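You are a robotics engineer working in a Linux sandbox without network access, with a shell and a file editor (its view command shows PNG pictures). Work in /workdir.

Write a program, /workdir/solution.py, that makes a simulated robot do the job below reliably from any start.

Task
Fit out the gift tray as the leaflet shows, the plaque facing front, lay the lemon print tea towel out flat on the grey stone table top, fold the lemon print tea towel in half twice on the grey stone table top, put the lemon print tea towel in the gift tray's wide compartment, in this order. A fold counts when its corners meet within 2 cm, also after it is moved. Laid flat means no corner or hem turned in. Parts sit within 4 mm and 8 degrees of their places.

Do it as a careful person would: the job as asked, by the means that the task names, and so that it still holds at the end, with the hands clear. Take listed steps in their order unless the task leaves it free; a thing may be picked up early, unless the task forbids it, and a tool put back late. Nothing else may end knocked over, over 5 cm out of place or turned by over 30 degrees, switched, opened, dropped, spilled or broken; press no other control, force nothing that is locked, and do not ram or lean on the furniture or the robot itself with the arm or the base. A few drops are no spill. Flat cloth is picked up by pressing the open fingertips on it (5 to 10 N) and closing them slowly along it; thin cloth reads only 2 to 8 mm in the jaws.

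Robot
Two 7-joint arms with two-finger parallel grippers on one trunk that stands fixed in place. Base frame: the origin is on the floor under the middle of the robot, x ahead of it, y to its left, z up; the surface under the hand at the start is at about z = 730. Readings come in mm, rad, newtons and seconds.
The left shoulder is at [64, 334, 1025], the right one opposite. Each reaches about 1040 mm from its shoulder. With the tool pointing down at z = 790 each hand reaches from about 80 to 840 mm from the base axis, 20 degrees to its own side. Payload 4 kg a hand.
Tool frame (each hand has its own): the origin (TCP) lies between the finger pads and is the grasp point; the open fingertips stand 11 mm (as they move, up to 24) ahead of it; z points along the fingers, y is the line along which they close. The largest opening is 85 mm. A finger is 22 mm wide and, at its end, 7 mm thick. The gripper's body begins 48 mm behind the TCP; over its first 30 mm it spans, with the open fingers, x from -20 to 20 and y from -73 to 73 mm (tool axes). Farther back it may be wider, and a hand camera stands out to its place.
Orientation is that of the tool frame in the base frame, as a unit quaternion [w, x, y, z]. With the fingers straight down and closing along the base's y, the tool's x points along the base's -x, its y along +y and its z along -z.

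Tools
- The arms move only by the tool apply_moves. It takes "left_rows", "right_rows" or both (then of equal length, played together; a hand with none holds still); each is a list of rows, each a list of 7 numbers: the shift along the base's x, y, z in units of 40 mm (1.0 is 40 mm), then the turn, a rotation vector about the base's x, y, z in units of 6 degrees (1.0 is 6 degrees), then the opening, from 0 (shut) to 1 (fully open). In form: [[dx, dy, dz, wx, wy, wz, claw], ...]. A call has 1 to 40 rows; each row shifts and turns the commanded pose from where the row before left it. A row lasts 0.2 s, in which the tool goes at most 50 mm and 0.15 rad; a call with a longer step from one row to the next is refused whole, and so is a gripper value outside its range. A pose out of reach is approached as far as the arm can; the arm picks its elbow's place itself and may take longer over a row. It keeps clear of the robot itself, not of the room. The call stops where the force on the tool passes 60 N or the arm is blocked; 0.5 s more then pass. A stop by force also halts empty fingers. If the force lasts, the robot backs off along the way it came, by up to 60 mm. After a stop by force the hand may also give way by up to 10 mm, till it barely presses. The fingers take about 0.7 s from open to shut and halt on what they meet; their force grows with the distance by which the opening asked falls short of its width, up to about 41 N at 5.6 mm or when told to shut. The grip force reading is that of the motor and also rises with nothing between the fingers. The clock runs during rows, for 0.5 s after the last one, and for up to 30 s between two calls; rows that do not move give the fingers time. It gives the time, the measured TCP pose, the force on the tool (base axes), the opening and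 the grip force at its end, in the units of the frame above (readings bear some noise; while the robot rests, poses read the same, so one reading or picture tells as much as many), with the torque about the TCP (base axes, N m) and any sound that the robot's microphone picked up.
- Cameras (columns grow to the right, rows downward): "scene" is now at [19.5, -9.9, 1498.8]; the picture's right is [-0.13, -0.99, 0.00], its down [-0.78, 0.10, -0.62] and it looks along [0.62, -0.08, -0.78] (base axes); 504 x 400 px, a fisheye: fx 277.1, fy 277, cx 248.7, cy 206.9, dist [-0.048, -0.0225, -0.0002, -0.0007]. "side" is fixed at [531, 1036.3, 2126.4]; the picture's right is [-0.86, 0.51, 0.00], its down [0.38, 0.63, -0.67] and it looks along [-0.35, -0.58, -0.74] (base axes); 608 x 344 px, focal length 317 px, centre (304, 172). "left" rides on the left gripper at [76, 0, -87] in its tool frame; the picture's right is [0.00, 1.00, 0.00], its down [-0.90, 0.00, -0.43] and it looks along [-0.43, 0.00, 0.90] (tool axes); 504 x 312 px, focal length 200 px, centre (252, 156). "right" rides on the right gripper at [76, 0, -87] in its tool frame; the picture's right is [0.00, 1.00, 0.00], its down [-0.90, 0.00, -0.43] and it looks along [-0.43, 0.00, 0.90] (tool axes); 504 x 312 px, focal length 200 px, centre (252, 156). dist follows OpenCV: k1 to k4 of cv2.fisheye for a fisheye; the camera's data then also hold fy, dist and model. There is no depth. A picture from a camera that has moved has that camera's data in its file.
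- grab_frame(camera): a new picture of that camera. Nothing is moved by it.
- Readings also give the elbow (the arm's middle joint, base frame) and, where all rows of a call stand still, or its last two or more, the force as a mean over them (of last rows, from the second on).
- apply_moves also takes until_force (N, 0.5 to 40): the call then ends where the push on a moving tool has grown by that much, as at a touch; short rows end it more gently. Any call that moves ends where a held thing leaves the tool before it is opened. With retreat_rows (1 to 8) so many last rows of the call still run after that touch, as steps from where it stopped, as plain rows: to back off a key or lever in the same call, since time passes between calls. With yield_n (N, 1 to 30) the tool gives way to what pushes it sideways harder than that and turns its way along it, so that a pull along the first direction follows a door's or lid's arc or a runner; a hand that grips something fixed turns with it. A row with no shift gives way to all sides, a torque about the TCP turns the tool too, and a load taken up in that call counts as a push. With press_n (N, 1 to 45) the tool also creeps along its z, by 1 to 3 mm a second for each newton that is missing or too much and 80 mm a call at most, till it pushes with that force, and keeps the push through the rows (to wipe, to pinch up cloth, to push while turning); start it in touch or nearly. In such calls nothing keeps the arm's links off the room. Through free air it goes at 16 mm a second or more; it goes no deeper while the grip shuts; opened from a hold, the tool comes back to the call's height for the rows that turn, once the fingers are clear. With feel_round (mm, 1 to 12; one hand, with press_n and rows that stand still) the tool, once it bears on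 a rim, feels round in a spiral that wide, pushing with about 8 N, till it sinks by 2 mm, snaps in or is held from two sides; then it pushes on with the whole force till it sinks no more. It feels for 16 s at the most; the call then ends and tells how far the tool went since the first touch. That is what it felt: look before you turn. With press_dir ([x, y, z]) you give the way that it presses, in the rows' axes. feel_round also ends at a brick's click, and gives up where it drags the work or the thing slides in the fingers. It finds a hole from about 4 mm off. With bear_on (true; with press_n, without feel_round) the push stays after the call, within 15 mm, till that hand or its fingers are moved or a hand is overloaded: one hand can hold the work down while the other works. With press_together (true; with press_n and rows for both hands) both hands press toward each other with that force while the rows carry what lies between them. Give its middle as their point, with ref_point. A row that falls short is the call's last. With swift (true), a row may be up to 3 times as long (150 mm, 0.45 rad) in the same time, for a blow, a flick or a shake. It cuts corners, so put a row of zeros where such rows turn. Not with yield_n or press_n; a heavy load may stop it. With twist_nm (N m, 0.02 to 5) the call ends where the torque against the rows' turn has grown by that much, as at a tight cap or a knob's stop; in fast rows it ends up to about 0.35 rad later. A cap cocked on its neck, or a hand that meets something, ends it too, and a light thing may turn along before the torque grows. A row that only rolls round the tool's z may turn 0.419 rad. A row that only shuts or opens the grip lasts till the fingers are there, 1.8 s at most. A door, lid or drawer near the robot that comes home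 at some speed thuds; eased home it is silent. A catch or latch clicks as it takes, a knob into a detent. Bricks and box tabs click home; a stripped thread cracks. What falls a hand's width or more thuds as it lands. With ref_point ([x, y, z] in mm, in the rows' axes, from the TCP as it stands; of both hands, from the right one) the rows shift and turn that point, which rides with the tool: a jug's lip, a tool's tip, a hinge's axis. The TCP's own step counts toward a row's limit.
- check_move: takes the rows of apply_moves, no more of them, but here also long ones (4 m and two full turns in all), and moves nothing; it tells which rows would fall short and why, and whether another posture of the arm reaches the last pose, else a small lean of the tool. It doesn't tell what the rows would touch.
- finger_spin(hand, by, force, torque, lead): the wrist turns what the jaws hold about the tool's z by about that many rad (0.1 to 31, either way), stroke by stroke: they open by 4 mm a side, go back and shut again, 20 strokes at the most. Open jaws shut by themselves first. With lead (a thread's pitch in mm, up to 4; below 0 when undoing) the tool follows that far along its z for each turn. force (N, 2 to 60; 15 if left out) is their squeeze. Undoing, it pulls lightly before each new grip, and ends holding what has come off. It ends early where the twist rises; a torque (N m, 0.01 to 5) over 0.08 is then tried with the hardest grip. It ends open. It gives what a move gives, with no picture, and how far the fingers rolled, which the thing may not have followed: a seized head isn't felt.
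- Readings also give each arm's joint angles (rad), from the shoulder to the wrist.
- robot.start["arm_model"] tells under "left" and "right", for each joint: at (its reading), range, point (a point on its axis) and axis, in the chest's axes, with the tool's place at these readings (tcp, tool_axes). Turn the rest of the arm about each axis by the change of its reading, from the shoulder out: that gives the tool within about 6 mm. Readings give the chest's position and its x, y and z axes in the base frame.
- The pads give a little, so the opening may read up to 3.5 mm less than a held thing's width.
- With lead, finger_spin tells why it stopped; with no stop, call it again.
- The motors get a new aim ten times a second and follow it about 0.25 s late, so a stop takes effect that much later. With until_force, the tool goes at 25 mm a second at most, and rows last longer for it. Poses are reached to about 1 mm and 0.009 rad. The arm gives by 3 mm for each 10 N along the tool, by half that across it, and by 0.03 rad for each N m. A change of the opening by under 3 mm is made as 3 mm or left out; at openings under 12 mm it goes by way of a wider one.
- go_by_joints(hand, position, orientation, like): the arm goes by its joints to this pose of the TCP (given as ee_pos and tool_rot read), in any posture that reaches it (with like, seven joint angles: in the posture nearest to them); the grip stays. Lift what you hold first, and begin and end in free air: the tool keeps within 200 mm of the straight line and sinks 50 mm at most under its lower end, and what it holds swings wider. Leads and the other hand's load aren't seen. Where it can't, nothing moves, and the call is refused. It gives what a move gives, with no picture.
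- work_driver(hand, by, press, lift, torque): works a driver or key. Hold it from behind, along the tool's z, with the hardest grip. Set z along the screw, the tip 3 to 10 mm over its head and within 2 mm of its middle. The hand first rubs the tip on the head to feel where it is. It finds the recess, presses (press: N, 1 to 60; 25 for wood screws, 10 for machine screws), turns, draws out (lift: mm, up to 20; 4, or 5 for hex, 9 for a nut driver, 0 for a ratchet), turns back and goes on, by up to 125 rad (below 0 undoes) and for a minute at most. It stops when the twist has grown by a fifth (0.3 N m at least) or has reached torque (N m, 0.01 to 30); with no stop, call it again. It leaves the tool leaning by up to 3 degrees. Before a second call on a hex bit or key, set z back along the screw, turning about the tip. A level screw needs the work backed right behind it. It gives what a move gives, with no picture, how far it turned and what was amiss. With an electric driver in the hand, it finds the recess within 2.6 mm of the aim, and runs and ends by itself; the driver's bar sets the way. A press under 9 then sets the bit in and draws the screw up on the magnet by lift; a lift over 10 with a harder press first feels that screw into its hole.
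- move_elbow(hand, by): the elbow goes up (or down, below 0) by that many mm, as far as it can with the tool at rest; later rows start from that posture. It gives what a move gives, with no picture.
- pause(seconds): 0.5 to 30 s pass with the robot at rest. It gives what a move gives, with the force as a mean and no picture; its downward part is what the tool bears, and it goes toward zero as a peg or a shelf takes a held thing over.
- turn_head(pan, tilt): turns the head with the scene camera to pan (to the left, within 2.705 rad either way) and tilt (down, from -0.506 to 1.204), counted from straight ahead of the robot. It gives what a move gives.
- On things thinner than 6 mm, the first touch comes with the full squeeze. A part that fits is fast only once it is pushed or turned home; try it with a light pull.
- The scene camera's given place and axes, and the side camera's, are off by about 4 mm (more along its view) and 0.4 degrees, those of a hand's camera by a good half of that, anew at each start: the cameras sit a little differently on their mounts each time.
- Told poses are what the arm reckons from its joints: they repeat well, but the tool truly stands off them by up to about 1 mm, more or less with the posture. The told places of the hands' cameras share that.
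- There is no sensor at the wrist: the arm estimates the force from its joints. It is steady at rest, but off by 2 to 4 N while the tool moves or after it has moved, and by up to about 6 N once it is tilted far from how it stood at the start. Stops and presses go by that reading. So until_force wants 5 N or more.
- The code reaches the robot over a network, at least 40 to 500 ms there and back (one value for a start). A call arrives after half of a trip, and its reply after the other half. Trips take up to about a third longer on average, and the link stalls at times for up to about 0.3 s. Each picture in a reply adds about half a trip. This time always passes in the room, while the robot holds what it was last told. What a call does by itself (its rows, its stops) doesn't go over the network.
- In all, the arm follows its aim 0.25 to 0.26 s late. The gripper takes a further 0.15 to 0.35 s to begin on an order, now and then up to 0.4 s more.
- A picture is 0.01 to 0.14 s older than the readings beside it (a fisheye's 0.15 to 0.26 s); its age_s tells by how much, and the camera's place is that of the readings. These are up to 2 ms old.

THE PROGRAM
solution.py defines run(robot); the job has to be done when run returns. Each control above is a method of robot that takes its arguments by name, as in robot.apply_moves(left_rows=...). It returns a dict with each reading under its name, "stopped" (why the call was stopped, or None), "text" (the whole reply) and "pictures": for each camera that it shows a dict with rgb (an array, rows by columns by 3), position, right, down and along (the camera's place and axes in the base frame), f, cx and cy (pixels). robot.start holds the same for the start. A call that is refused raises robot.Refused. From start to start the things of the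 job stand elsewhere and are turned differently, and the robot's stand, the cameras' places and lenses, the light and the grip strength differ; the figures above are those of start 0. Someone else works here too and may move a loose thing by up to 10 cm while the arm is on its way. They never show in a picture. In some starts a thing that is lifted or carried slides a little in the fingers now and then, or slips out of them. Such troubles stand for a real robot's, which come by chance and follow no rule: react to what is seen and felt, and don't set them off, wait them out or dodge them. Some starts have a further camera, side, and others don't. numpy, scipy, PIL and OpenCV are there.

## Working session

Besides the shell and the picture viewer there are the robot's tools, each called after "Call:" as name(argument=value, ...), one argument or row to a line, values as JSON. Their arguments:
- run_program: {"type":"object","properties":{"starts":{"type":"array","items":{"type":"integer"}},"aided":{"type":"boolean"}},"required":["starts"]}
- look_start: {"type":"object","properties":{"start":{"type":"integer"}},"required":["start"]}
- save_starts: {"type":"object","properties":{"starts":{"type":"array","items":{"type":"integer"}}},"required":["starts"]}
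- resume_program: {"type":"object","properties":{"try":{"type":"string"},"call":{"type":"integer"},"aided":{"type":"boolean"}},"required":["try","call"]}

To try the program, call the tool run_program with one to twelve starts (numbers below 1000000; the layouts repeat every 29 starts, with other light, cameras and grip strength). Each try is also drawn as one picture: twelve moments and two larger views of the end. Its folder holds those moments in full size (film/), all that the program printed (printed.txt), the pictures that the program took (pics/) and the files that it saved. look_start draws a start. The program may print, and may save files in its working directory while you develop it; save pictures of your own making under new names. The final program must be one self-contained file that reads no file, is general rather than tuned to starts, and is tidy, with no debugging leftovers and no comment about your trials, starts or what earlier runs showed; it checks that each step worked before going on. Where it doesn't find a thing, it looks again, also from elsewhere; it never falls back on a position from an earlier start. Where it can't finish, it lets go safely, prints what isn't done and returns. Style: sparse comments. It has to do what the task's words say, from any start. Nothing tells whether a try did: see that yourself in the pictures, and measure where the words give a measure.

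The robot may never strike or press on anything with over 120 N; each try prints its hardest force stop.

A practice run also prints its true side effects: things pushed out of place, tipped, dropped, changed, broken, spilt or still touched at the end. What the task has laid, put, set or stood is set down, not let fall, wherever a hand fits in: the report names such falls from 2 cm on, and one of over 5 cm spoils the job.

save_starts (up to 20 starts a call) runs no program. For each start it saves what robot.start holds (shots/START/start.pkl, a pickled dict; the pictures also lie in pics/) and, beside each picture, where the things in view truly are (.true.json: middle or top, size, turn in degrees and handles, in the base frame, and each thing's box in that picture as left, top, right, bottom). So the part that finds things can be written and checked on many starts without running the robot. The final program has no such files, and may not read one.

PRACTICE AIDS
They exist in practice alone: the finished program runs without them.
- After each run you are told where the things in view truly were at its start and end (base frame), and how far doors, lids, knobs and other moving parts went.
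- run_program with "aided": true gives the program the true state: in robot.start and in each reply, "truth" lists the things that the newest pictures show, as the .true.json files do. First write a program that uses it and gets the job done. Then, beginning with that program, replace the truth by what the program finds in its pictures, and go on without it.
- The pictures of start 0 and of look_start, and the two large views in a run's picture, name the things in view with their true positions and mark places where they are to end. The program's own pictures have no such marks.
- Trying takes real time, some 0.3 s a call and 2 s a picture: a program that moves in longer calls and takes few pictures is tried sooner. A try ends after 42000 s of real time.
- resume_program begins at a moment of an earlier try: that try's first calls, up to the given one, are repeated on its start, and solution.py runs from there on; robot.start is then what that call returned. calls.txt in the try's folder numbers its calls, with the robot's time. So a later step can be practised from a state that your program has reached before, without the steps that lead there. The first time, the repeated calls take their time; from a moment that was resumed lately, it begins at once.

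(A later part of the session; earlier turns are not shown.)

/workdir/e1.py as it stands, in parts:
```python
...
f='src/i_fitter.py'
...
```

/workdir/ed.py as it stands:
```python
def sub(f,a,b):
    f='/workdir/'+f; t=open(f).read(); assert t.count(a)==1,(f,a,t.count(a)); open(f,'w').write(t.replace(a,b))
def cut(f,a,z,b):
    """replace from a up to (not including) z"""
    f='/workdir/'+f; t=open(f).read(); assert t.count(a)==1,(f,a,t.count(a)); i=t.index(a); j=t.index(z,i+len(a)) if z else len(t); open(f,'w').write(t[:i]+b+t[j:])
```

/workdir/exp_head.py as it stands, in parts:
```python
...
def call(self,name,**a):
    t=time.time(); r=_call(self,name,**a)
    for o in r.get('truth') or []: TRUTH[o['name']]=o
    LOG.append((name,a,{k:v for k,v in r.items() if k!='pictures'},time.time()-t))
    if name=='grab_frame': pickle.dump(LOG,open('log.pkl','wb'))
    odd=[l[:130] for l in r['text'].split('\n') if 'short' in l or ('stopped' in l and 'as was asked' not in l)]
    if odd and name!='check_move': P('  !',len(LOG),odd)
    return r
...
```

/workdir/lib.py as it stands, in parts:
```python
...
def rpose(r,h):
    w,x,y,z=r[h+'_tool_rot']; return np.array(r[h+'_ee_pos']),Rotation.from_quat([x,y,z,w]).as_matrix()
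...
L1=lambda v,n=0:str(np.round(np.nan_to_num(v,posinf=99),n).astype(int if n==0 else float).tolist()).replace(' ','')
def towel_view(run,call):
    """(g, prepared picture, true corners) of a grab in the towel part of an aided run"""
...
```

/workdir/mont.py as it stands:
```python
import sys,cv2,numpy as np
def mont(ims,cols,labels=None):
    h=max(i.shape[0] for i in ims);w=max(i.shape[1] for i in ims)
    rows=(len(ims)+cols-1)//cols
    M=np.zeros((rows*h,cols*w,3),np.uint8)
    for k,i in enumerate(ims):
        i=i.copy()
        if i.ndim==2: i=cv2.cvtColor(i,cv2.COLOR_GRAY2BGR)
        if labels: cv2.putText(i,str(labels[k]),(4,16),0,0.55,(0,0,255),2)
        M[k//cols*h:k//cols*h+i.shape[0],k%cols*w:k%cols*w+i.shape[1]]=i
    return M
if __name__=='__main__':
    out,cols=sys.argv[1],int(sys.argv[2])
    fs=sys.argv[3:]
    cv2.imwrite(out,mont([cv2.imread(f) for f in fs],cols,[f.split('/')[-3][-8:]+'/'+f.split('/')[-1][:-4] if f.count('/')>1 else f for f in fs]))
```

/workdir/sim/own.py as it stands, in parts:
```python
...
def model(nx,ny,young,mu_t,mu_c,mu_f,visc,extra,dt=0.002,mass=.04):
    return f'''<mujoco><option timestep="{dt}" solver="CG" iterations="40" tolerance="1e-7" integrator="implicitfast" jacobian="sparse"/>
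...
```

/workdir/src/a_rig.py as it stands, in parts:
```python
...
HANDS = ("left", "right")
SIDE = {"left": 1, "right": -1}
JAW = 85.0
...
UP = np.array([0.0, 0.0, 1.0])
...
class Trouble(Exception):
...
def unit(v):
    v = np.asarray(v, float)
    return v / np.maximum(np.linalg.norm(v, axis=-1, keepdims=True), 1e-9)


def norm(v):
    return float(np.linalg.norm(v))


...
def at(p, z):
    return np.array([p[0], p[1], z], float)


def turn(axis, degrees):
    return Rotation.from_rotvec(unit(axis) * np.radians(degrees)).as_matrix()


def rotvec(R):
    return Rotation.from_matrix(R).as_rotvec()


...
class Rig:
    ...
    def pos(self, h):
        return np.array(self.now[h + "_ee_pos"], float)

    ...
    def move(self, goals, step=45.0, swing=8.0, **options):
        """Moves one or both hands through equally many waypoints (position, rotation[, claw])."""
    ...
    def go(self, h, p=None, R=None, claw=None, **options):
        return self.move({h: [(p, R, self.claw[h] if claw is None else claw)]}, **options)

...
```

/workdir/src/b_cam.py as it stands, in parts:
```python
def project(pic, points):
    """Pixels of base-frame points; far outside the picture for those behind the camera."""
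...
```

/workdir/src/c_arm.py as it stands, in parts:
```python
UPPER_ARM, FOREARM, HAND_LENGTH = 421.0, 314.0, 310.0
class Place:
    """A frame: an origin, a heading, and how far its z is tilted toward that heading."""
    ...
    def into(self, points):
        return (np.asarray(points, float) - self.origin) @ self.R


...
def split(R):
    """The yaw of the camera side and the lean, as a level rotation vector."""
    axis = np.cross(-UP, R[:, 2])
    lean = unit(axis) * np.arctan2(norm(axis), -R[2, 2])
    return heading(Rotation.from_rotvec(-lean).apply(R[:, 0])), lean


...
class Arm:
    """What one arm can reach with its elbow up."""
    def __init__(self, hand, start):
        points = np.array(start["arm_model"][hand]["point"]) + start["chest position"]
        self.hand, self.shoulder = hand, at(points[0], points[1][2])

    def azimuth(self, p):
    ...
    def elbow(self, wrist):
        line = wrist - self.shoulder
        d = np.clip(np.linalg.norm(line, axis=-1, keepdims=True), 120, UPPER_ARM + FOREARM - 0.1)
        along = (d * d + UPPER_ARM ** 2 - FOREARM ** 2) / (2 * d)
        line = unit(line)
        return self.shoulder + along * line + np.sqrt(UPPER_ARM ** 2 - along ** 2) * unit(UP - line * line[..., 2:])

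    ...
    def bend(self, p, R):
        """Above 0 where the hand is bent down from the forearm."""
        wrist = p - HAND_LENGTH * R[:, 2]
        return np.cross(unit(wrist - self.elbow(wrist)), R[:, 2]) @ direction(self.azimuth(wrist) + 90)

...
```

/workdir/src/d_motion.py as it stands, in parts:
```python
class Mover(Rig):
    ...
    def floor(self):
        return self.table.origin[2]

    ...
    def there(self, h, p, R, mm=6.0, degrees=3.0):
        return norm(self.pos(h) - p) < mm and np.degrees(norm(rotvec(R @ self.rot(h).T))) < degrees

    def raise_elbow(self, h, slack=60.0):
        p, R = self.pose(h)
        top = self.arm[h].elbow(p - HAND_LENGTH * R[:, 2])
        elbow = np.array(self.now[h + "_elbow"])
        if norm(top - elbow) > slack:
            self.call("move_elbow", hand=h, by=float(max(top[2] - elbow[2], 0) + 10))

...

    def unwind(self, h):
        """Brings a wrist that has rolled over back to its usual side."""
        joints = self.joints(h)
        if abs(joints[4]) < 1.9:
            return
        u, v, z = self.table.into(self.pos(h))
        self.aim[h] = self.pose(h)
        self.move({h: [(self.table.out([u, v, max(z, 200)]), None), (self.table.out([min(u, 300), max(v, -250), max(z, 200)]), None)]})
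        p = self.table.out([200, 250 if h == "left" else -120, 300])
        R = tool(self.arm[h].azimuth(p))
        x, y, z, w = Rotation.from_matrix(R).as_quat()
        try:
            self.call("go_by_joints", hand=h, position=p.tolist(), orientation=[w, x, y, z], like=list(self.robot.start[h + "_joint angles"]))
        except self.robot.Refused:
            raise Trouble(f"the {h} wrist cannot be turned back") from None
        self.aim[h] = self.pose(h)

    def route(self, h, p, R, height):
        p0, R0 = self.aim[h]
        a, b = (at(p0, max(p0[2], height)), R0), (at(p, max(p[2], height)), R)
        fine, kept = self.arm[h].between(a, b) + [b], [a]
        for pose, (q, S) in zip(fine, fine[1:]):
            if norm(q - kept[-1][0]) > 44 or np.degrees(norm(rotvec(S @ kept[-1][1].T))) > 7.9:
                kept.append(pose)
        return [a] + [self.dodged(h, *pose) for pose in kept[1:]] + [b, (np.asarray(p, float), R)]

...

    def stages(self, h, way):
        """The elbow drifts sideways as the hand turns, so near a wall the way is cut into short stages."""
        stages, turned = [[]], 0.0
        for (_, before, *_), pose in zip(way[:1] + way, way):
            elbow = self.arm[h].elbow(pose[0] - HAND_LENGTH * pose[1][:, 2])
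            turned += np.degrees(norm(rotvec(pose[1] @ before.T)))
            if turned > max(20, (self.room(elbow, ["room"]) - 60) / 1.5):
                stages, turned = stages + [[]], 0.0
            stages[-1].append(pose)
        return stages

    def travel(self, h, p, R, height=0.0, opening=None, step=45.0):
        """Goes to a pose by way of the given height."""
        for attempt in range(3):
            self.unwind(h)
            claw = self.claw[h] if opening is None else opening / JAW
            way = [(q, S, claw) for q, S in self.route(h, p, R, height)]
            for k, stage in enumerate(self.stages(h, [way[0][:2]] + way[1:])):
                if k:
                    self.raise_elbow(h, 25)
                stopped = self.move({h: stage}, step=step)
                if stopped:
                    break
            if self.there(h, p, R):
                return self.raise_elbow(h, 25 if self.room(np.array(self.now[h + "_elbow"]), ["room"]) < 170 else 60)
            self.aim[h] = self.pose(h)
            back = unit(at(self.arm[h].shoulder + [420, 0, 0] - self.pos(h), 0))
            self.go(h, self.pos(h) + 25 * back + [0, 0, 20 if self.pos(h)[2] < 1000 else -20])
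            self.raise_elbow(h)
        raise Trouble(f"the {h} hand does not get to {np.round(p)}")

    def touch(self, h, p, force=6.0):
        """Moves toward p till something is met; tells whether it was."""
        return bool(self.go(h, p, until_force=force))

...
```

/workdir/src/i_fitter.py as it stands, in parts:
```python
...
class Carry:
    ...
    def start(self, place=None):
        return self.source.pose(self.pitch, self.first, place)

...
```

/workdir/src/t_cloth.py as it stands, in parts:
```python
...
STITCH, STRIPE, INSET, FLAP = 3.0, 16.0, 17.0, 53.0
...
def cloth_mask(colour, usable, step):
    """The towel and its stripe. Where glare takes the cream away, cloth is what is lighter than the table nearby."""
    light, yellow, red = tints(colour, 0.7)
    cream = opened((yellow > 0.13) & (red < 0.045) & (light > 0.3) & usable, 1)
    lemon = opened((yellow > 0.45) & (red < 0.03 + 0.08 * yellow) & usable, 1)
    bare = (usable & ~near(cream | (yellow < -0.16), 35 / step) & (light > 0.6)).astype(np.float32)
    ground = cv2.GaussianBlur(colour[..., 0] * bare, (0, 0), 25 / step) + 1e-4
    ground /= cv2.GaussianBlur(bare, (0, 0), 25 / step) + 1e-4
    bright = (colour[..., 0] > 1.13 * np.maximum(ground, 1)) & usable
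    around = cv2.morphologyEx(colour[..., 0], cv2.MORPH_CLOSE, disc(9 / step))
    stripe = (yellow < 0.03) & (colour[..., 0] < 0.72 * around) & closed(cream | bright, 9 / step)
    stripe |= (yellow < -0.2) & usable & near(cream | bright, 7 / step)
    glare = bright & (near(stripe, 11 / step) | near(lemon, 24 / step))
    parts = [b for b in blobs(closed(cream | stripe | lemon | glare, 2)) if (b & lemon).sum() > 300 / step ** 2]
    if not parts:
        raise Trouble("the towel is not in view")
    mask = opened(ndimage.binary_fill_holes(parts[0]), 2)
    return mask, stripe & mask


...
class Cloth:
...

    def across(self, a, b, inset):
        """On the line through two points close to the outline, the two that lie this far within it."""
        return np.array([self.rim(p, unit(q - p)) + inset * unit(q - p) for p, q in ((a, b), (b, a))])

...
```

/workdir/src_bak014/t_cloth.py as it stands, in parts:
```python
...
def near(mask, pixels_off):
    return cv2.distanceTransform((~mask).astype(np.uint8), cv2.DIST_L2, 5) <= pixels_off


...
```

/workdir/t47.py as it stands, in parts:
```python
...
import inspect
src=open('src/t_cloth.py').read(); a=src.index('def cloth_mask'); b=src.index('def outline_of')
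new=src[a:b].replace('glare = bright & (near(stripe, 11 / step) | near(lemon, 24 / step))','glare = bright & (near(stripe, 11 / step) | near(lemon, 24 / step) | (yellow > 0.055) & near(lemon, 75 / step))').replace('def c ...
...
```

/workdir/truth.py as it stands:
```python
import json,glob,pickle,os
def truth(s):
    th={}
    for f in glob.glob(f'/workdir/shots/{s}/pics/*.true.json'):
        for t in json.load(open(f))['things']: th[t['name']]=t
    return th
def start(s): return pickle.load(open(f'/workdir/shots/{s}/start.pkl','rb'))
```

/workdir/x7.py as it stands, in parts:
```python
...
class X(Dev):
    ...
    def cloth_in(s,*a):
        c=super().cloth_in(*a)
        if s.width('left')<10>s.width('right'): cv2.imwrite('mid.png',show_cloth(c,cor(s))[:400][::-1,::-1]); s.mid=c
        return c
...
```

View /workdir/v/b.png

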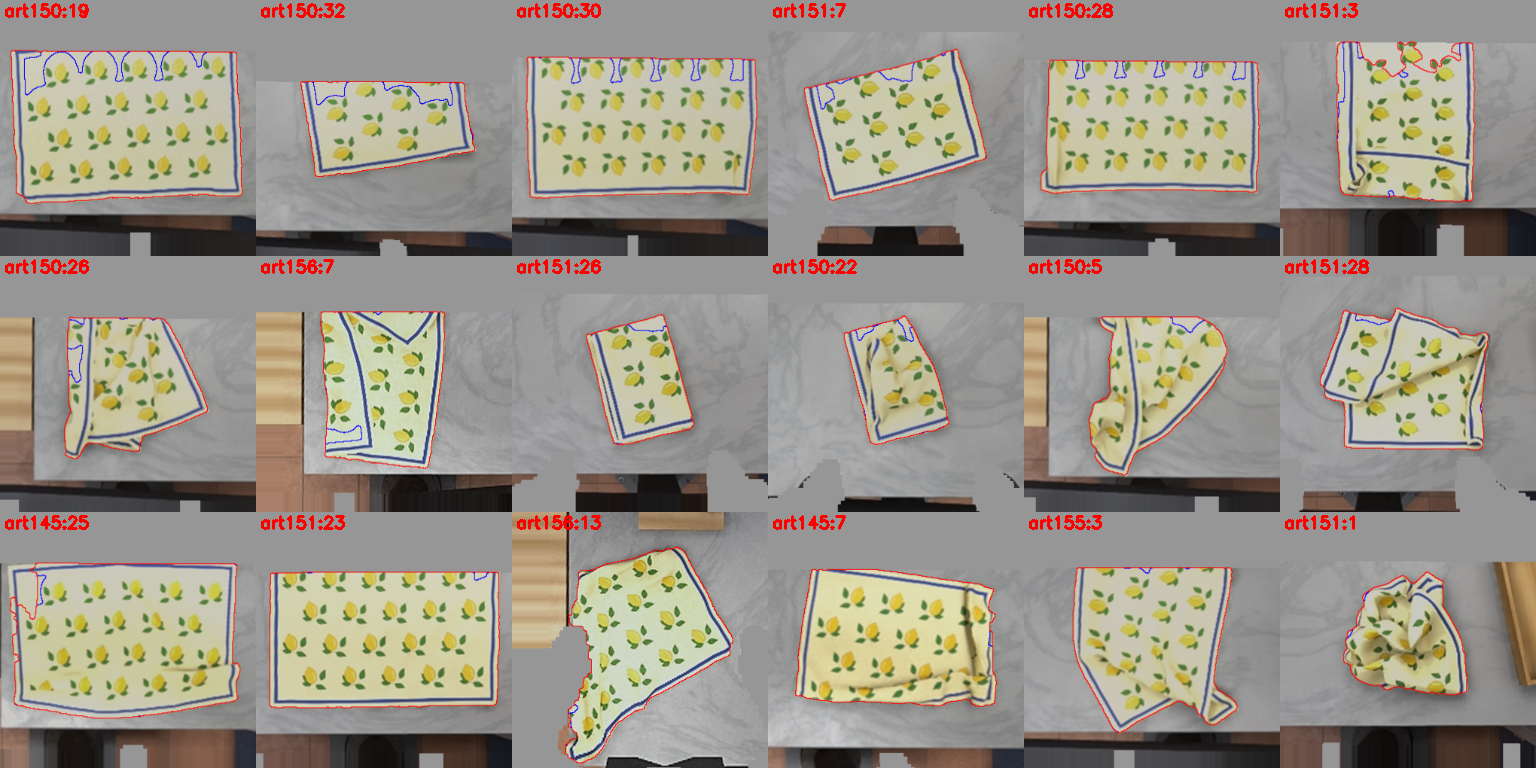

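```bash
cd /workdir && cat t40.py t43.py; python3 t40.py 070 | cut -c1-200
```

```text
import pickle,re,sys,numpy as np,glob
def corners(Lg,c):
    for e in Lg[:c][::-1]:
        for o in e[2].get('truth') or []:
            if 'towel' in o['name']: return np.array(o['own_corners'])
I=lambda v:str(np.round(v).astype(int).tolist()).replace(' ','')
if __name__=='__main__':
  for d in sorted(glob.glob('runs/%s_start*'%sys.argv[1])):
    Lg=pickle.load(open(d+'/log.pkl','rb')); a=np.radians(13); R=np.array([[np.cos(a),-np.sin(a),0],[np.sin(a),np.cos(a),0],[0,0,1]])
    for l in open(d+'/out.txt'):
        m=re.search(r'c=(\d+)',l); k=l.split()[0] if l.strip() else ''
        if k in('FOLD1','traced','edge','opened','FOLD2') and m:
            c=corners(Lg,int(m[1]))@R
            if k=='FOLD1':
                o=np.argsort(c[:,1]); r=o[:2][np.argsort(c[o[:2],2])]; le=o[2:][np.argsort(c[o[2:],2])]; c0=c; print(); print(d[-3:],'F1 R',I(c[r[1]]-c[r[0]]),'L',I(c[le[1]]-c[le[0]]),'w',round(c[le[0],1]-c[r[0],1]),round(c[le[1],1]-c[r[1],1]),end=' '); n=0
            elif k=='traced' and n==0: print('| tr R',I(c[r[1]]-c[r[0]]),end=' ')
            elif k=='FOLD2' and n==0: n=1; print('| F2 A moved',I(c[le[0]]-c0[le[0]]),'rel',I(c[[le[1],r[1],r[0]]]-c[le[0]]),end=' ')
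def hand(Lg,c,h):
    from lib import rpose
    return next(rpose(e[2],h) for e in Lg[:c][::-1] if h+'_tool_rot' in e[2])
from t40 import *
from lib import rpose
a=np.radians(13); R=np.array([[np.cos(a),-np.sin(a),0],[np.sin(a),np.cos(a),0],[0,0,1]])
for d in sorted(glob.glob('runs/%s_start*'%sys.argv[1])):
    Lg=pickle.load(open(d+'/log.pkl','rb')); c={}
    for l in open(d+'/out.txt'):
        m=re.search(r'c=(\d+)',l); k=(l.split() or [''])[0]
        if m: c[k]=int(m[1])
        if k=='held': held=l.strip()
        if k=='FOLD2' and 'opened' in c:
            q0=corners(Lg,c['FOLD1'])@R; o=np.argsort(q0[:,1]); r=o[:2][np.argsort(q0[o[:2],2])]; le=o[2:][np.argsort(q0[o[2:],2])]; O=q0[le].mean(0)
            Q=lambda k,ix:(corners(Lg,c[k])@R)[ix].mean(0)[:2]-O[:2]
            def inhand(k):
                p,S=hand(Lg,c[k],'right'); return I(((corners(Lg,c[k])[r]-p)@S-[0,0,23])[:,::2])
            p,S=hand(Lg,c['carried'],'right'); tip=(p+23*S[:,2])@R-O
            print(d[-3:],'AB',*[I(Q(k,le)) for k in('traced','edge','carried','FOLD2')],'inhand',inhand('traced'),inhand('carried'),'tip',I(tip[:2]),'CD-tip',I(Q('FOLD2',r)-tip[:2]),'CD-AB',I(Q('FOLD2',r)-Q('FOLD2',le)),held.replace(', ',',').replace('.0',''))
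            del c['opened']

145 F1 R [-2,10,12] L [-4,7,2] w 313 310 | tr R [14,9,23] 
145 F1 R [17,1,13] L [-4,7,2] w 309 315 
145 F1 R [4,5,9] L [-3,3,3] w 316 313 | tr R [4,0,2] | F2 A moved [19,-6,0] rel [[0,1,1],[-9,-13,-3],[-10,-17,9]] 
147 F1 R [-11,-13,2] L [-5,-13,6] w 313 313 | tr R [-2,-10,19] | F2 A moved [12,-13,0] rel [[-5,-13,5],[8,20,0],[11,2,6]] 
147 F1 R [-5,10,4] L [-2,14,2] w 311 314 | tr R [-3,8,-5] | F2 A moved [13,-4,0] rel [[-1,12,2],[4,7,3],[6,10,4]] 
150 F1 R [-3,9,5] L [-5,7,2] w 313 312 | tr R [1,4,0] | F2 A moved [1,-1,0] rel [[-3,4,2],[-5,-5,4],[-6,-5,6]] 
150 F1 R [-20,-11,12] L [-6,10,2] w 294 314 
151 F1 R [-2,8,2] L [-7,7,2] w 314 313 
151 F1 R [5,2,0] L [3,4,0] w 313 316 | tr R [-2,4,-4] | F2 A moved [2,-5,1] rel [[4,3,-1],[4,-6,11],[6,5,11]] 
151 F1 R [-5,6,7] L [-23,25,0] w 294 312 | tr R [-5,2,-1] | F2 A moved [0,-8,0] rel [[-23,21,0],[-7,5,35],[-14,-64,8]] 
152 F1 R [5,-5,1] L [-1,-3,8] w 310 313 | tr R [0,-1,-1] | F2 A moved [14,-5,0] rel [[0,-5,4],[-6,-13,6],[-8,-12,4]] 
153 F1 R [-7,1,1] L [-7,6,1] w 311 316 | tr R [0,-1,3] | F2 A moved [13,-13,0] rel [[-5,4,2],[15,12,3],[23,7,5]] 
155 F1 R [7,11,0] L [-9,-12,7] w 321 298 | tr R [-6,13,-17] | F2 A moved [7,2,0] rel [[-9,-11,3],[-10,-35,6],[-2,-1,4]] 
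```

```bash
cd /workdir && python3 - <<'E'
from ed import *
sub('src/t_cloth.py','glare = bright & (near(stripe, 11 / step) | near(lemon, 24 / step))','glare = bright & (near(stripe, 11 / step) | near(lemon, 24 / step) | (yellow > 0.045) & near(lemon, 75 / step))')
E
cat > t48.py <<'E'
from lib import *
import re
def mids(run):
    out=[]
    for d in sorted(glob.glob('runs/%s_start*'%run)):
        cs=[]
        for l in open(d+'/out.txt'):
            m=re.search(r'c=(\d+)',l); k=(l.split() or [''])[0]
            if k=='carried': cs.append(int(m[1]))
            if k=='opened': out.append((d[5:],cs[-2],cs[-1],int(m[1])))
    return out
if __name__=='__main__':
    ims=[];names=[]
    for run,a,b,o in mids('070')[:8]:
        g,pic,c=towel_view(run,a); im=pic['rgb'][...,::-1].copy(); im[cv2.morphologyEx(pic['free'],cv2.MORPH_GRADIENT,np.ones((2,2)))>0]=(0,0,255)
        for uv in project(pic,c): cv2.drawMarker(im,tuple(int(v) for v in uv),(255,0,255),cv2.MARKER_CROSS,9)
        ims.append(im[60:,60:444]); names.append(run[-3:]+' %d'%a)
    cv2.imwrite('v/b.png',mont(ims,4,names))
E
python3 t48.py
```

```text
(no output)
```

View /workdir/v/b.png

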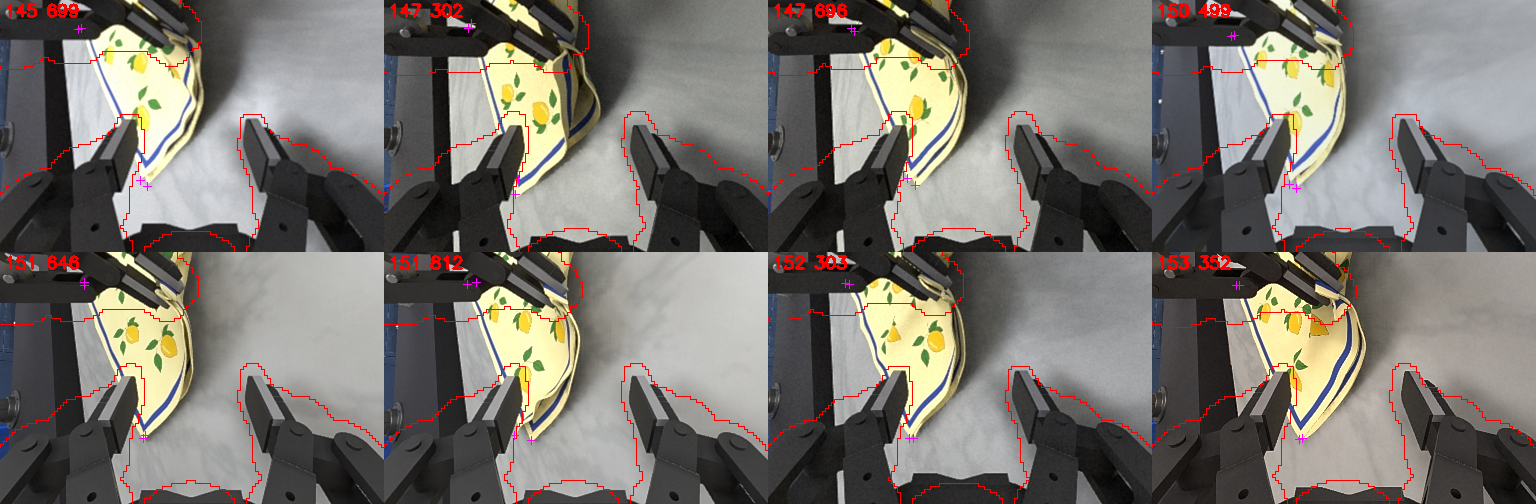

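```bash
cd /workdir && cat > t48.py <<'E'
from lib import *
import re
def mids(run):
    out=[]
    for d in sorted(glob.glob('runs/%s_start*'%run)):
        Lg=None
        for l in open(d+'/out.txt'):
            m=re.search(r'c=(\d+)',l); k=(l.split() or [''])[0]
            if k=='opened':
                Lg=Lg or pickle.load(open(d+'/log.pkl','rb')); o=int(m[1])
                out.append((d[5:],[(i+1,e[1]['camera']) for i,e in enumerate(Lg[:o]) if e[0]=='grab_frame' and i>o-12]))
    return out
if __name__=='__main__':
    ims=[];names=[]
    for run,fr in mids('070')[2:8]:
        print(run,fr)
        for a,cam in [f for f in fr if f[1]=='right'][-2:]:
            g,pic,c=towel_view(run,a); im=pic['rgb'][...,::-1].copy(); im[cv2.morphologyEx(pic['free'],cv2.MORPH_GRADIENT,np.ones((2,2)))>0]=(0,0,255)
            for uv in project(pic,c): cv2.drawMarker(im,tuple(int(v) for v in uv),(255,0,255),cv2.MARKER_CROSS,9)
            ims.append(im[60:,60:444]); names.append(run[-3:]+' %d'%a)
    cv2.imwrite('v/b.png',mont(ims,4,names))
E
python3 t48.py
```

```text
070_start147 [(709, 'left'), (711, 'left'), (712, 'right'), (714, 'left'), (715, 'right'), (717, 'left')]
070_start150 [(512, 'left'), (514, 'left'), (515, 'right'), (517, 'left'), (518, 'right'), (520, 'left')]
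070_start151 [(659, 'left'), (661, 'left'), (662, 'right'), (664, 'left'), (665, 'right'), (667, 'left')]
070_start151 [(825, 'left'), (827, 'left'), (828, 'right'), (830, 'left'), (831, 'right'), (833, 'left')]
070_start152 [(316, 'left'), (318, 'left'), (319, 'right'), (321, 'left'), (322, 'right'), (324, 'left')]
070_start153 [(365, 'left'), (367, 'left'), (368, 'right'), (370, 'left'), (371, 'right'), (373, 'left')]
```

View /workdir/v/b.png

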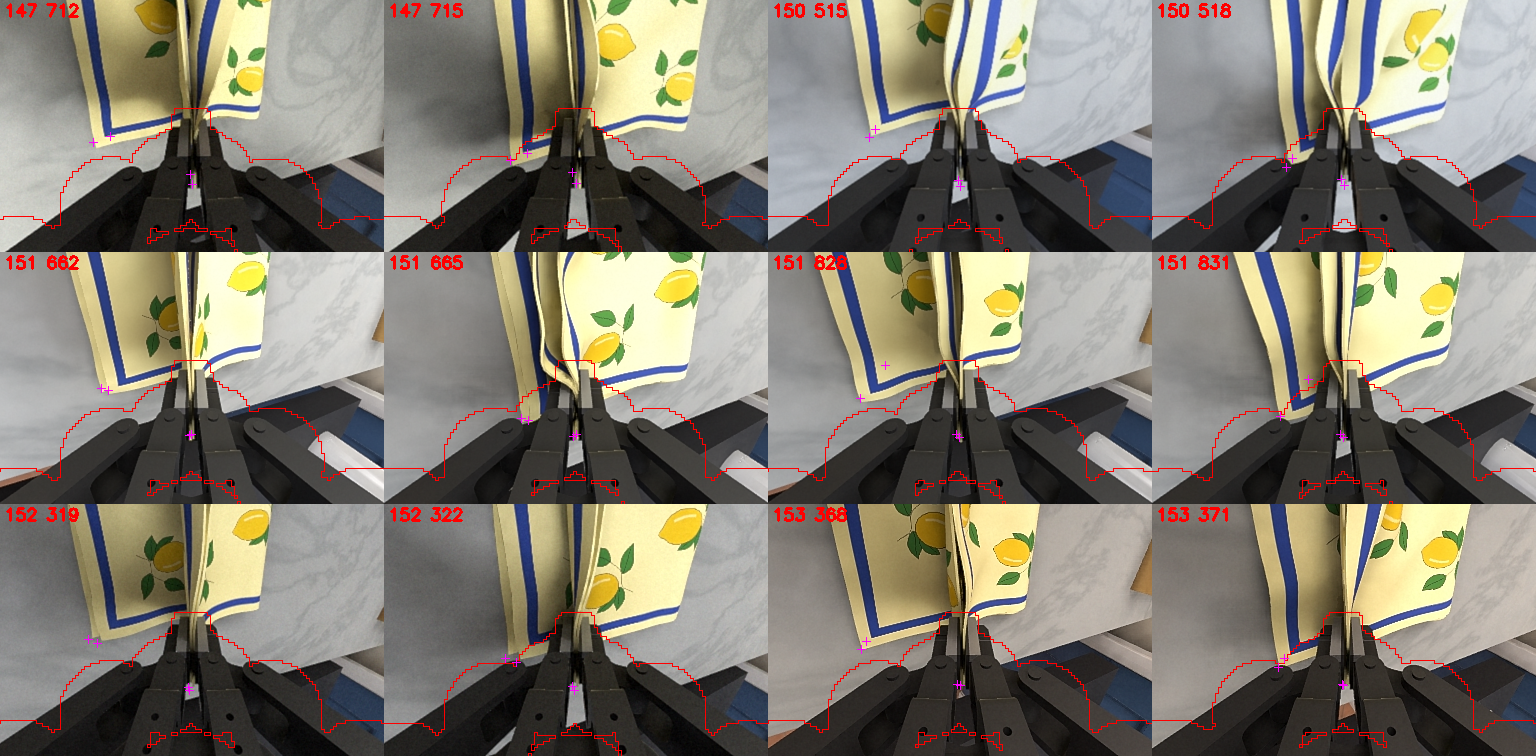

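```bash
cd /workdir && python3 - <<'E'
from ed import *
sub('src/t_cloth.py','''    def across(self, a, b, inset):''','''    def outermost(self, point, way, radius):
        """The point of the outline round this one that lies farthest this way."""
        close = self.outline[np.linalg.norm(self.outline - point, axis=1) < radius]
        best = max(close, key=lambda p: p @ way, default=point)
        return best if norm(best - point) < radius - 2 * STITCH else point

    def across(self, a, b, inset):''')
E
cat > t49.py <<'E'
from t48 import *
R=Place([0,0,0],13).R; ims=[]
for run,fr in mids('070'):
    a=[f for f in fr if f[1]=='right'][-2][0]; g,pic,c=towel_view(run,a); q=c@R; lo=c[np.argsort(c[:,2])[:2]]; m=at(lo.mean(0),g.floor())
    cl=g.cloth_in([pic]); o=cl.outermost(m+R@[-10,8,0],R@[-1,1,0],42)
    g,pic,_=towel_view(run,a-1); cl=g.cloth_in([pic]); e=m+R@[220,0,0]; o2=cl.outermost(e,R@[1,1,0],42)
    print(run,L1(((o-m)@R)[:2]),L1(((lo[1]-lo[0])@R)[:2]),'far',L1(((o2-m)@R)[:2]))
    im=pic['rgb'][...,::-1].copy(); im[cv2.morphologyEx(pic['free'],cv2.MORPH_GRADIENT,np.ones((2,2)))>0]=(0,0,255)
    cv2.drawMarker(im,tuple(int(v) for v in project(pic,o2+3*UP)),(255,0,255),cv2.MARKER_CROSS,15,2); ims.append(im[:252,60:360])
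cv2.imwrite('v/b.png',mont(ims,5,['']*9))
E
python3 t49.py
```

```text
070_start145 [1,-2] [-1,0] far [220,0]
070_start147 [9,3] [-6,-13] far [221,-10]
070_start147 [-2,5] [0,12] far [220,0]
070_start150 [0,-1] [-4,5] far [222,-11]
070_start151 [-1,-1] [3,4] far [217,-9]
070_start151 [-11,10] [-21,23] far [215,6]
070_start152 [0,-4] [0,-5] far [220,0]
070_start153 [0,1] [-4,5] far [225,-15]
070_start155 [-8,-9] [-9,-11] far [202,-17]
```

View /workdir/v/b.png

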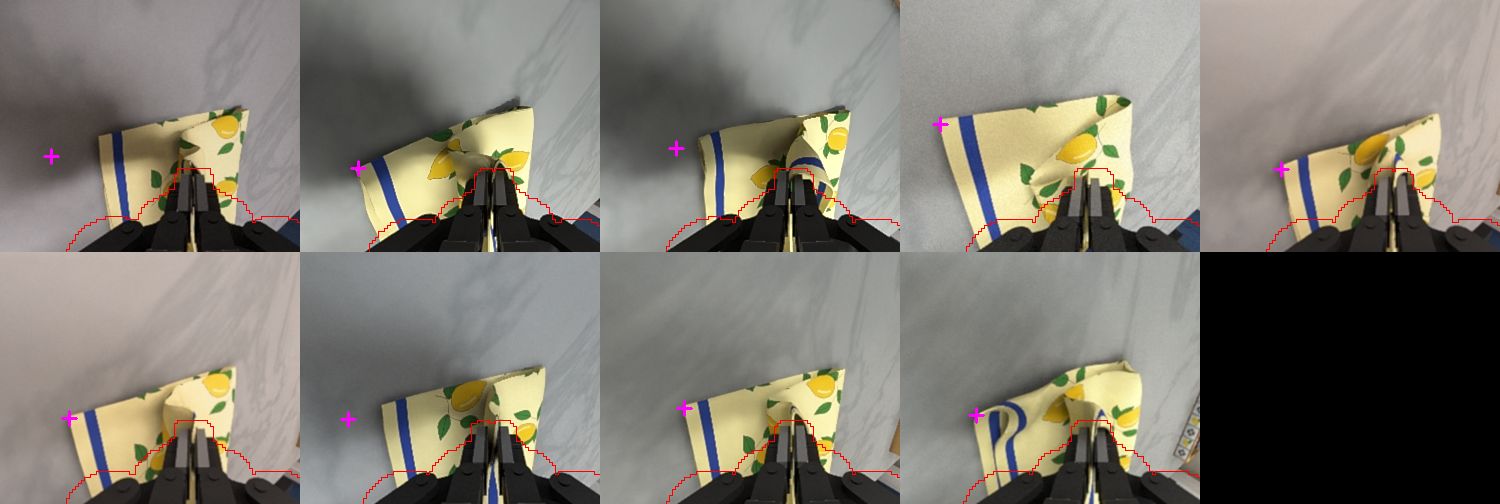

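```bash
cd /workdir && cp -r src src_070 && python3 - <<'E'
from ed import *
# arm
sub('src/c_arm.py','''        points = np.array(start["arm_model"][hand]["point"]) + start["chest position"]
        self.hand, self.shoulder = hand, at(points[0], points[1][2])
''','''        self.hand, self.model, self.chest = hand, start["arm_model"][hand], np.array(start["chest position"])
        self.shoulder = self.chest + at(self.model["point"][0], self.model["point"][1][2])

    def pose(self, joints):
        p, R = np.array(self.model["tcp"]), np.array(self.model["tool_axes"]).T
        for change, point, axis in list(zip(joints - self.model["at"], self.model["point"], self.model["axis"]))[::-1]:
            T = turn(axis, np.degrees(change))
            p, R = point + T @ (p - point), T @ R
        return self.chest + p, R
''')
sub('src/d_motion.py','by=float(max(top[2] - elbow[2], 0) + 10))','by=float(np.clip(top[2] - elbow[2], 0, 380) + 10))')
cut('src/d_motion.py','    def unwind(self, h):','    def route(','''    def unwind(self, h, limit=1.6):
        """Brings an arm whose shoulder or wrist has rolled over back to its usual posture, by way of a straight wrist."""
        if abs(self.joints(h)[[2, 4]]).max() < limit:
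            return
        u, v, z = self.table.into(self.pos(h))
        self.aim[h] = self.pose(h)
        self.move({h: [(self.table.out([u, v, max(z, 200)]), None), (self.table.out([min(u, 300), max(v, -300), max(z, 200)]), None)]})
        now, ahead = self.joints(h), -SIDE[h] * np.radians(self.table.yaw)
        roll = (now[0] + now[2] - ahead) / 2
        postures = np.array([now, [roll + ahead, 0, roll, 1.5, now[4], 0, now[6]], [ahead, 0, 0, 1.5, 0, 0, 0], [ahead, 0.2, 0, 1.5, 0, 1.44, 0]])
        for a, b in zip(postures, postures[1:]):
            for joints in np.linspace(a, b, int(abs(b - a).max() / 0.7) + 2)[1:]:
                p, R = self.arm[h].pose(joints)
                with suppress(self.robot.Refused):
                    self.call("go_by_joints", hand=h, position=p.tolist(), like=joints.tolist(),
                              orientation=np.roll(Rotation.from_matrix(R).as_quat(), 1).tolist())
        self.aim[h] = self.pose(h)

''')
cut('src/d_motion.py','    def stages(self, h, way):','    def touch(','''    def stages(self, h, way):
        """The elbow drifts sideways as the hand turns, so the way is cut into stages near a wall and before the wrist straightens."""
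        arm, stages, turned = self.arm[h], [[]], 0.0
        for (q, S, *_), (p, R, *claw) in zip(way[:1] + way, way):
            turned += np.degrees(norm(rotvec(R @ S.T)))
            room = self.room(arm.elbow(p - HAND_LENGTH * R[:, 2]), ["room"])
            if turned > max(20, (room - 60) / 1.5) or abs(arm.bend(p, R)) < 0.25 <= abs(arm.bend(q, S)):
                stages, turned = stages + [[]], 0.0
            stages[-1].append((p, R, *claw))
        return stages

    def travel(self, h, p, R, height=0.0, opening=None, step=45.0):
        """Goes to a pose by way of the given height."""
        for limit in (1.6, 1.2, 0):
            self.unwind(h, limit)
            claw = self.claw[h] if opening is None else opening / JAW
            way = [(q, S, claw) for q, S in self.route(h, p, R, height)]
            for k, stage in enumerate(self.stages(h, [way[0][:2]] + way[1:])):
                if k:
                    self.raise_elbow(h, 20)
                if self.move({h: stage}, step=step):
                    break
            if self.there(h, p, R):
                return self.raise_elbow(h, 25 if self.room(np.array(self.now[h + "_elbow"]), ["room"]) < 170 else 60)
            self.aim[h] = self.pose(h)
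            back = unit(at(self.arm[h].shoulder + [420, 0, 0] - self.pos(h), 0))
            self.go(h, self.pos(h) + 25 * back + [0, 0, 20 if self.pos(h)[2] < 1000 else -20])
            self.raise_elbow(h)
        raise Trouble(f"the {h} hand does not get to {np.round(p)}")

''')
E
python3 - <<'E'
from lib import *
Lg=pickle.load(open('runs/070_start149/log.pkl','rb')); 
for h in HANDS:
    a=Arm(h,start(149%29)); E=[]
    for e in Lg:
        if h+'_joint angles' in e[2]:
            p,R=a.pose(np.array(e[2][h+'_joint angles'])); q,S=rpose(e[2],h); E.append((norm(p-q),np.degrees(norm(rotvec(R@S.T)))))
    print(np.max(E,0),[L1(x,2) for x in a.pose(np.array([0,.2,0,1.5,0,1.44,0]))])
E
cat src/i_fitter.py
```

```text
[1.30119501 0.30944811] ['[455.98,328.7,1087.17]', '[[1.0,0.0,0.0],[0.0,-1.0,-0.0],[0.0,0.0,-1.0]]']
[1.76057808 0.25223597] ['[455.92,-328.86,1087.15]', '[[1.0,0.0,0.0],[0.0,-1.0,-0.0],[0.0,0.0,-1.0]]']


PITCHES = np.arange(-80, 81, 10)
AHEAD, PLAY, SAG = 10.0, 9.0, 34.0
CARRY_HEIGHT = 150.0


def from_front(place):
    """The target, distance, yaws and pitch of a look at a standing plate's face."""
    return place.origin, 190, place.yaw + 180 + np.array([0, 20, -20, 40, -40]), 52


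class Holds:
    """What each way for a hand to hold a part in one place costs, by pitch and by the side of the camera."""

    def __init__(self, mover, part, place, h=FITS):
        self.part, self.place, self.hand = part, place, h
        self.sides = np.arange(0, 360, 15 if part.round else 90)
        self.costs = np.full((len(PITCHES), len(self.sides)), np.inf)
        low = [name for name in mover.solids if name not in ("room", "leaflet")]
        for i, j in np.ndindex(self.costs.shape):
            p, R = self.pose(i, j)
            opening = part.across(self.sides[j]) + PLAY
            if opening < JAW and R[2, 2] < -0.55 and mover.arm[h].strain(p, R) < 1:
                points, radii = mover.arm[h].balls(p, R, opening)
                if (points[:, 2] - radii).min() > mover.floor() + 1:
                    self.costs[i, j] = mover.cost(h, p, R, opening, (part.name,), (0, 80), 5) + (PITCHES[i] / 70) ** 2
            if np.isfinite(self.costs[i, j]):
                self.costs[i, j] += 3 * max(0, 1 - mover.clearance(h, p, R, opening, low) / 18) ** 2 + 8 * R[2, 1] ** 2

    def pose(self, i, j, place=None, held=None):
        """A plate that lies flat is taken by its edges with the lowest corners of the fingers."""
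        place = place or self.place
        R = place.R @ tool(self.sides[j], PITCHES[i])
        if held is None:
            held = [-10 * np.tanh(9 * R[2, 0]), 0, 20] - 4 * R[2] if self.part.lies_flat(place) else AHEAD * UP
        return place.out(self.part.grip) - R @ held, R


class Carry:
    """The best way to take a part from one place to another: a pitch, and a side at either end."""

    def __init__(self, source, target, extra=0.0):
        self.source, self.target, self.part, self.hand = source, target, source.part, source.hand
        costs = source.costs[:, :, None] + target.costs[:, None, :]
        if not self.part.round:
            period = 180 if self.part is DIVIDER else 360
            costs += np.where((source.sides[:, None] - target.sides) % period, np.inf, 4 * (source.sides % 180 == 0))
        self.cost = costs.min() + extra
        self.pitch, self.first, self.last = np.unravel_index(costs.argmin(), costs.shape)
        self.across = self.part.across(source.sides[self.first])
        self.held = AHEAD * UP

    def start(self, place=None):
        return self.source.pose(self.pitch, self.first, place)

    def end(self, place=None):
        return self.target.pose(self.pitch, self.last, place, self.held)


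class Fitter(Finder):
    """Brings the parts to their seats."""

    def settle(self, h, p, R):
        """Takes out what the arm falls short of a pose."""
        self.go(h, p, R)
        for _ in range(2):
            if not self.there(h, p, R, 0.7, 0.3):
                self.go(h, self.aim[h][0] + 0.9 * (p - self.pos(h)), R @ self.rot(h).T @ self.aim[h][1])

    def bench(self, part, h):
        """A free spot, in the tray or on the board, at which a part is set down to be taken anew."""
        others = [each.name for each in PARTS if each is not part]
        if h == FITS:
            spots = [self.tray.out([-44, y, TRAY_FLOOR]) for y in (0, -55, 55)]
        else:
            spots = [self.board.out([56, y, BOARD_TOP]) for y in (0, -45, 45)]
        return max(spots, key=lambda spot: min(self.room(spot + 20 * UP, others), 60))

    def detours(self, source, seat):
        """Carries to the bench. A lying part may first have to be laid another way round."""
        part, h = source.part, source.hand
        spot = self.bench(part, h)
        for yaw in [0] if part.round else self.tray.yaw + np.array([-37, 37]) if part is DIVIDER else range(0, 360, 20):
            place = part.resting(spot, yaw)
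            with suppress(Trouble):
                if part is PLAQUE:
                    self.view_pose(FITS, *from_front(place))
                yield Carry(source, Holds(self, part, place, h), Carry(Holds(self, part, place), seat).cost + 2 + 2 * (h != FITS))
        for swing in (0, 50, -50, 90, -90) if source.costs[abs(PITCHES) < 55].min() > 4 else ():
            place = part.resting(spot, self.arm[FITS].azimuth(spot) + 180 * part.round + swing, True)
            yield Carry(source, Holds(self, part, place, h), Holds(self, part, place).costs[abs(PITCHES) < 55].min() + 7)

    def plan(self, part):
        place, seat = self.places[part], Holds(self, part, self.seat(part))
        source = Holds(self, part, place)
        carries = [Carry(source, seat, 0 if place.tilt < 3 else np.inf)]
        if carries[0].cost > 2:
            carries += self.detours(source, seat)
            if part is not DIVIDER and self.table.into(place.origin)[1] > 100:
                carries += self.detours(Holds(self, part, place, other(FITS)), seat)
        best = min(carries, key=lambda carry: carry.cost)
        if best.cost == np.inf:
            raise Trouble(f"the {part.name} cannot be reached")
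        return best, best.target is seat

    def sighted(self, carry, opening):
        """Looks at the part from close by, just before it is taken."""
        h, part, place = carry.hand, carry.part, carry.source.place
        p, R = carry.start()
        if part is DIVIDER:
            yaw = self.arm[h].azimuth(place.origin)
            pic = self.look(h, place.origin, 230, yaw + wrap(2 * (place.yaw - yaw)) / 2 + np.array([0, 180, 20, -20, 40, -40]), 10)
        elif part is PLAQUE and place.tilt < 45:
            pic = self.look(h, *from_front(place))
        elif unit(place.origin - p - R @ (CAMERA_AT - 40 * UP))[2] > -0.35 or part is PLAQUE:
            pic = self.look(h, place.origin, 190)
        else:
            self.travel(h, p - 40 * R[:, 2], R, self.floor() + CARRY_HEIGHT, opening)
            pic = self.frame(h)
        found = self.confirmed(pic, part, place, 20 if part is DIVIDER else 9)
        if found and part.round and place.tilt == 0:
            found = self.confirmed(pic, part, self.rest(part, found.origin, found.yaw))
        if found is None:
            raise Trouble(f"the {part.name} is not where it was")
        return self.centred(pic, found) if part is DIVIDER else found

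    def pick(self, carry):
        h, part, across = carry.hand, carry.part, carry.across
        opening = across + max([PLAY] + [w for w in (14, 22) if self.clearance(h, *carry.start(), across + w, (part.name,)) > 3])
        place = self.sighted(carry, opening)
        p, R = carry.start(place)
        way = -UP if part.lies_flat(place) else R[:, 2]
        if not self.there(h, p - 40 * way, R, 15, 20) or not part.round:
            self.travel(h, p - 50 * way, R, self.floor() + CARRY_HEIGHT, opening)
        self.settle(h, p - 34 * way, R)
        if part.lies_flat(place):
            self.touch(h, self.aim[h][0] + 44 * way)
            self.go(h, self.pos(h) + 2.5 * UP)
        elif self.touch(h, self.aim[h][0] + 34 * way, 12):
            raise Trouble(f"the fingers meet something at the {part.name}")
        self.grip(h, max(across - 9, 0))
        if not max(across - 8, 0.8) < self.width(h) < across + 4:
            raise Trouble(f"the {part.name} is not in the fingers")
        p, R = self.pose(h)
        self.load[h] = (place.out(part.corners) - p) @ R
        carry.held = (place.out(part.grip) - p) @ R * [1, 0, 1]
        del self.solids[part.name]
        self.go(h, self.aim[h][0] + 24 * UP, step=12)

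    def hover(self, h, p, R):
        width = self.width(h)
        self.travel(h, p, R, self.floor() + CARRY_HEIGHT)
        if self.width(h) < width - 2.5:
            raise Slipped("the part is no longer in the fingers")

    def release(self, h):
        self.aim[h] = self.aim[h] if self.there(h, *self.aim[h], 3) else self.pose(h)
        self.load.pop(h, None)
        self.grip(h, min(self.width(h) + PLAY + 1, JAW))
        p, R = self.aim[h]
        self.move({h: [(p - 34 * R[:, 2], R), (p - 34 * R[:, 2] + 30 * UP, R)]}, step=18)

    def set_down(self, carry, place):
        p, R = carry.end(place)
        self.hover(carry.hand, p + SAG * UP, R)
        self.touch(carry.hand, p - 6 * UP)
        self.release(carry.hand)
        self.note(carry.part, place)

    def insert(self, carry):
        """Lowers the part into its seat, a plate with a slight stir that lets both its ends in; tells whether it went down."""
        part = carry.part
        for looked_again in (False, True):
            p, R = carry.end(self.seat(part))
            self.hover(FITS, p + (part.depth + 45) * UP, R)
            if self.follow_tray(self.frame(FITS)) or looked_again:
                break
            self.find_tray()
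        p, R = carry.end(self.seat(part))
        self.settle(FITS, p + (part.depth + SAG) * UP, R)
        (mouth, R), claw = self.aim[FITS], self.claw[FITS]
        mouth = mouth - SAG * UP
        stir = [] if part.round else [mouth + 1.6 * direction(50 * k) + (1 - k / 2) * UP for k in range(15)] + [mouth - 7 * UP]
        self.move({FITS: [(q, R) for q in stir + [mouth - (part.depth + 9) * UP]]}, until_force=7)
        if self.pos(FITS)[2] > p[2] + 3:
            feel = {"feel_round": 3} if self.pos(FITS)[2] > p[2] + 7 else {}
            self.play({FITS: [(*self.aim[FITS], claw)] * 5}, press_n=14, press_dir=DOWN, **feel)
        return self.pos(FITS)[2] < p[2] + 3.5 + part.depth / 4

    def is_near_seat(self, part, mm, degrees):
        place = self.places[part]
        return norm(place.origin - self.seat(part).origin) < mm and min(place.tilt, 180 - place.tilt * (part is DIVIDER)) < degrees

    def is_seated(self, part):
        yaws = self.tray.yaw + np.array([0, 20, -20, 180, 160, 200, 40, -40, 140, 220, 90, -90])
        pic = self.look(FITS, self.tray.out([80, -15 * (part is PLAQUE), INSERT_TOP]), 250, yaws, 36)
        if not self.follow_tray(pic):
            pic = self.find_tray()
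        return self.confirmed(pic, part, self.seat(part), 12 if part is DIVIDER else 5) is not None

    def advance(self, part):
        """Takes a part to its seat, or to where it can be taken better; tells whether it is seated."""
        carry, final = self.plan(part)
        if carry.hand != FITS:
            self.park(FITS)
        self.pick(carry)
        if not final:
            self.set_down(carry, carry.target.place)
        elif any(self.insert(carry) for attempt in range(2)) or part is not DIVIDER:
            self.release(FITS)
            self.note(part, self.seat(part))
            if not self.is_seated(part):
                raise Trouble(f"the {part.name} does not sit right")
            return True
        else:
            self.set_down(carry, part.resting(self.bench(part, FITS), self.tray.yaw + 37))
        return False

    def clear_hands(self):
        for h in HANDS:
            if h in self.load or self.pos(h)[2] < self.floor() + 90:
                self.release(h)
        if self.arm["left"].azimuth(self.pos("left")) < 50:
            self.park("left", 55)

    def fit(self, part):
        last = None if part in self.places else self.board.origin
        for attempt in range(10):
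            try:
                if last is not None:
                    self.locate(part, last)
                    if self.is_near_seat(part, 6, 20) and (self.is_seated(part) or self.is_near_seat(part, 4, 8)):
                        return
                if self.advance(part):
                    return
                last = None
            except Lost:
                raise
            except Trouble:
                held = [self.pos(h) for h in self.load]
                last = held[0] if held else self.places.get(part, self.board).origin
            self.clear_hands()
        raise Trouble(f"the {part.name} is not in its place")

    def fit_out(self):
        pic = self.survey()
        self.note(DIVIDER, self.board.inner([60, 0, BOARD_TOP + 23]))
        self.note(PLAQUE, self.board.inner([-27.6, 121.5, BOARD_TOP + 30], -90))
        for k, part in enumerate(PARTS):
            self.take_stock(self.find_board() if k else pic, PARTS[k:])
            self.fit(part)
```

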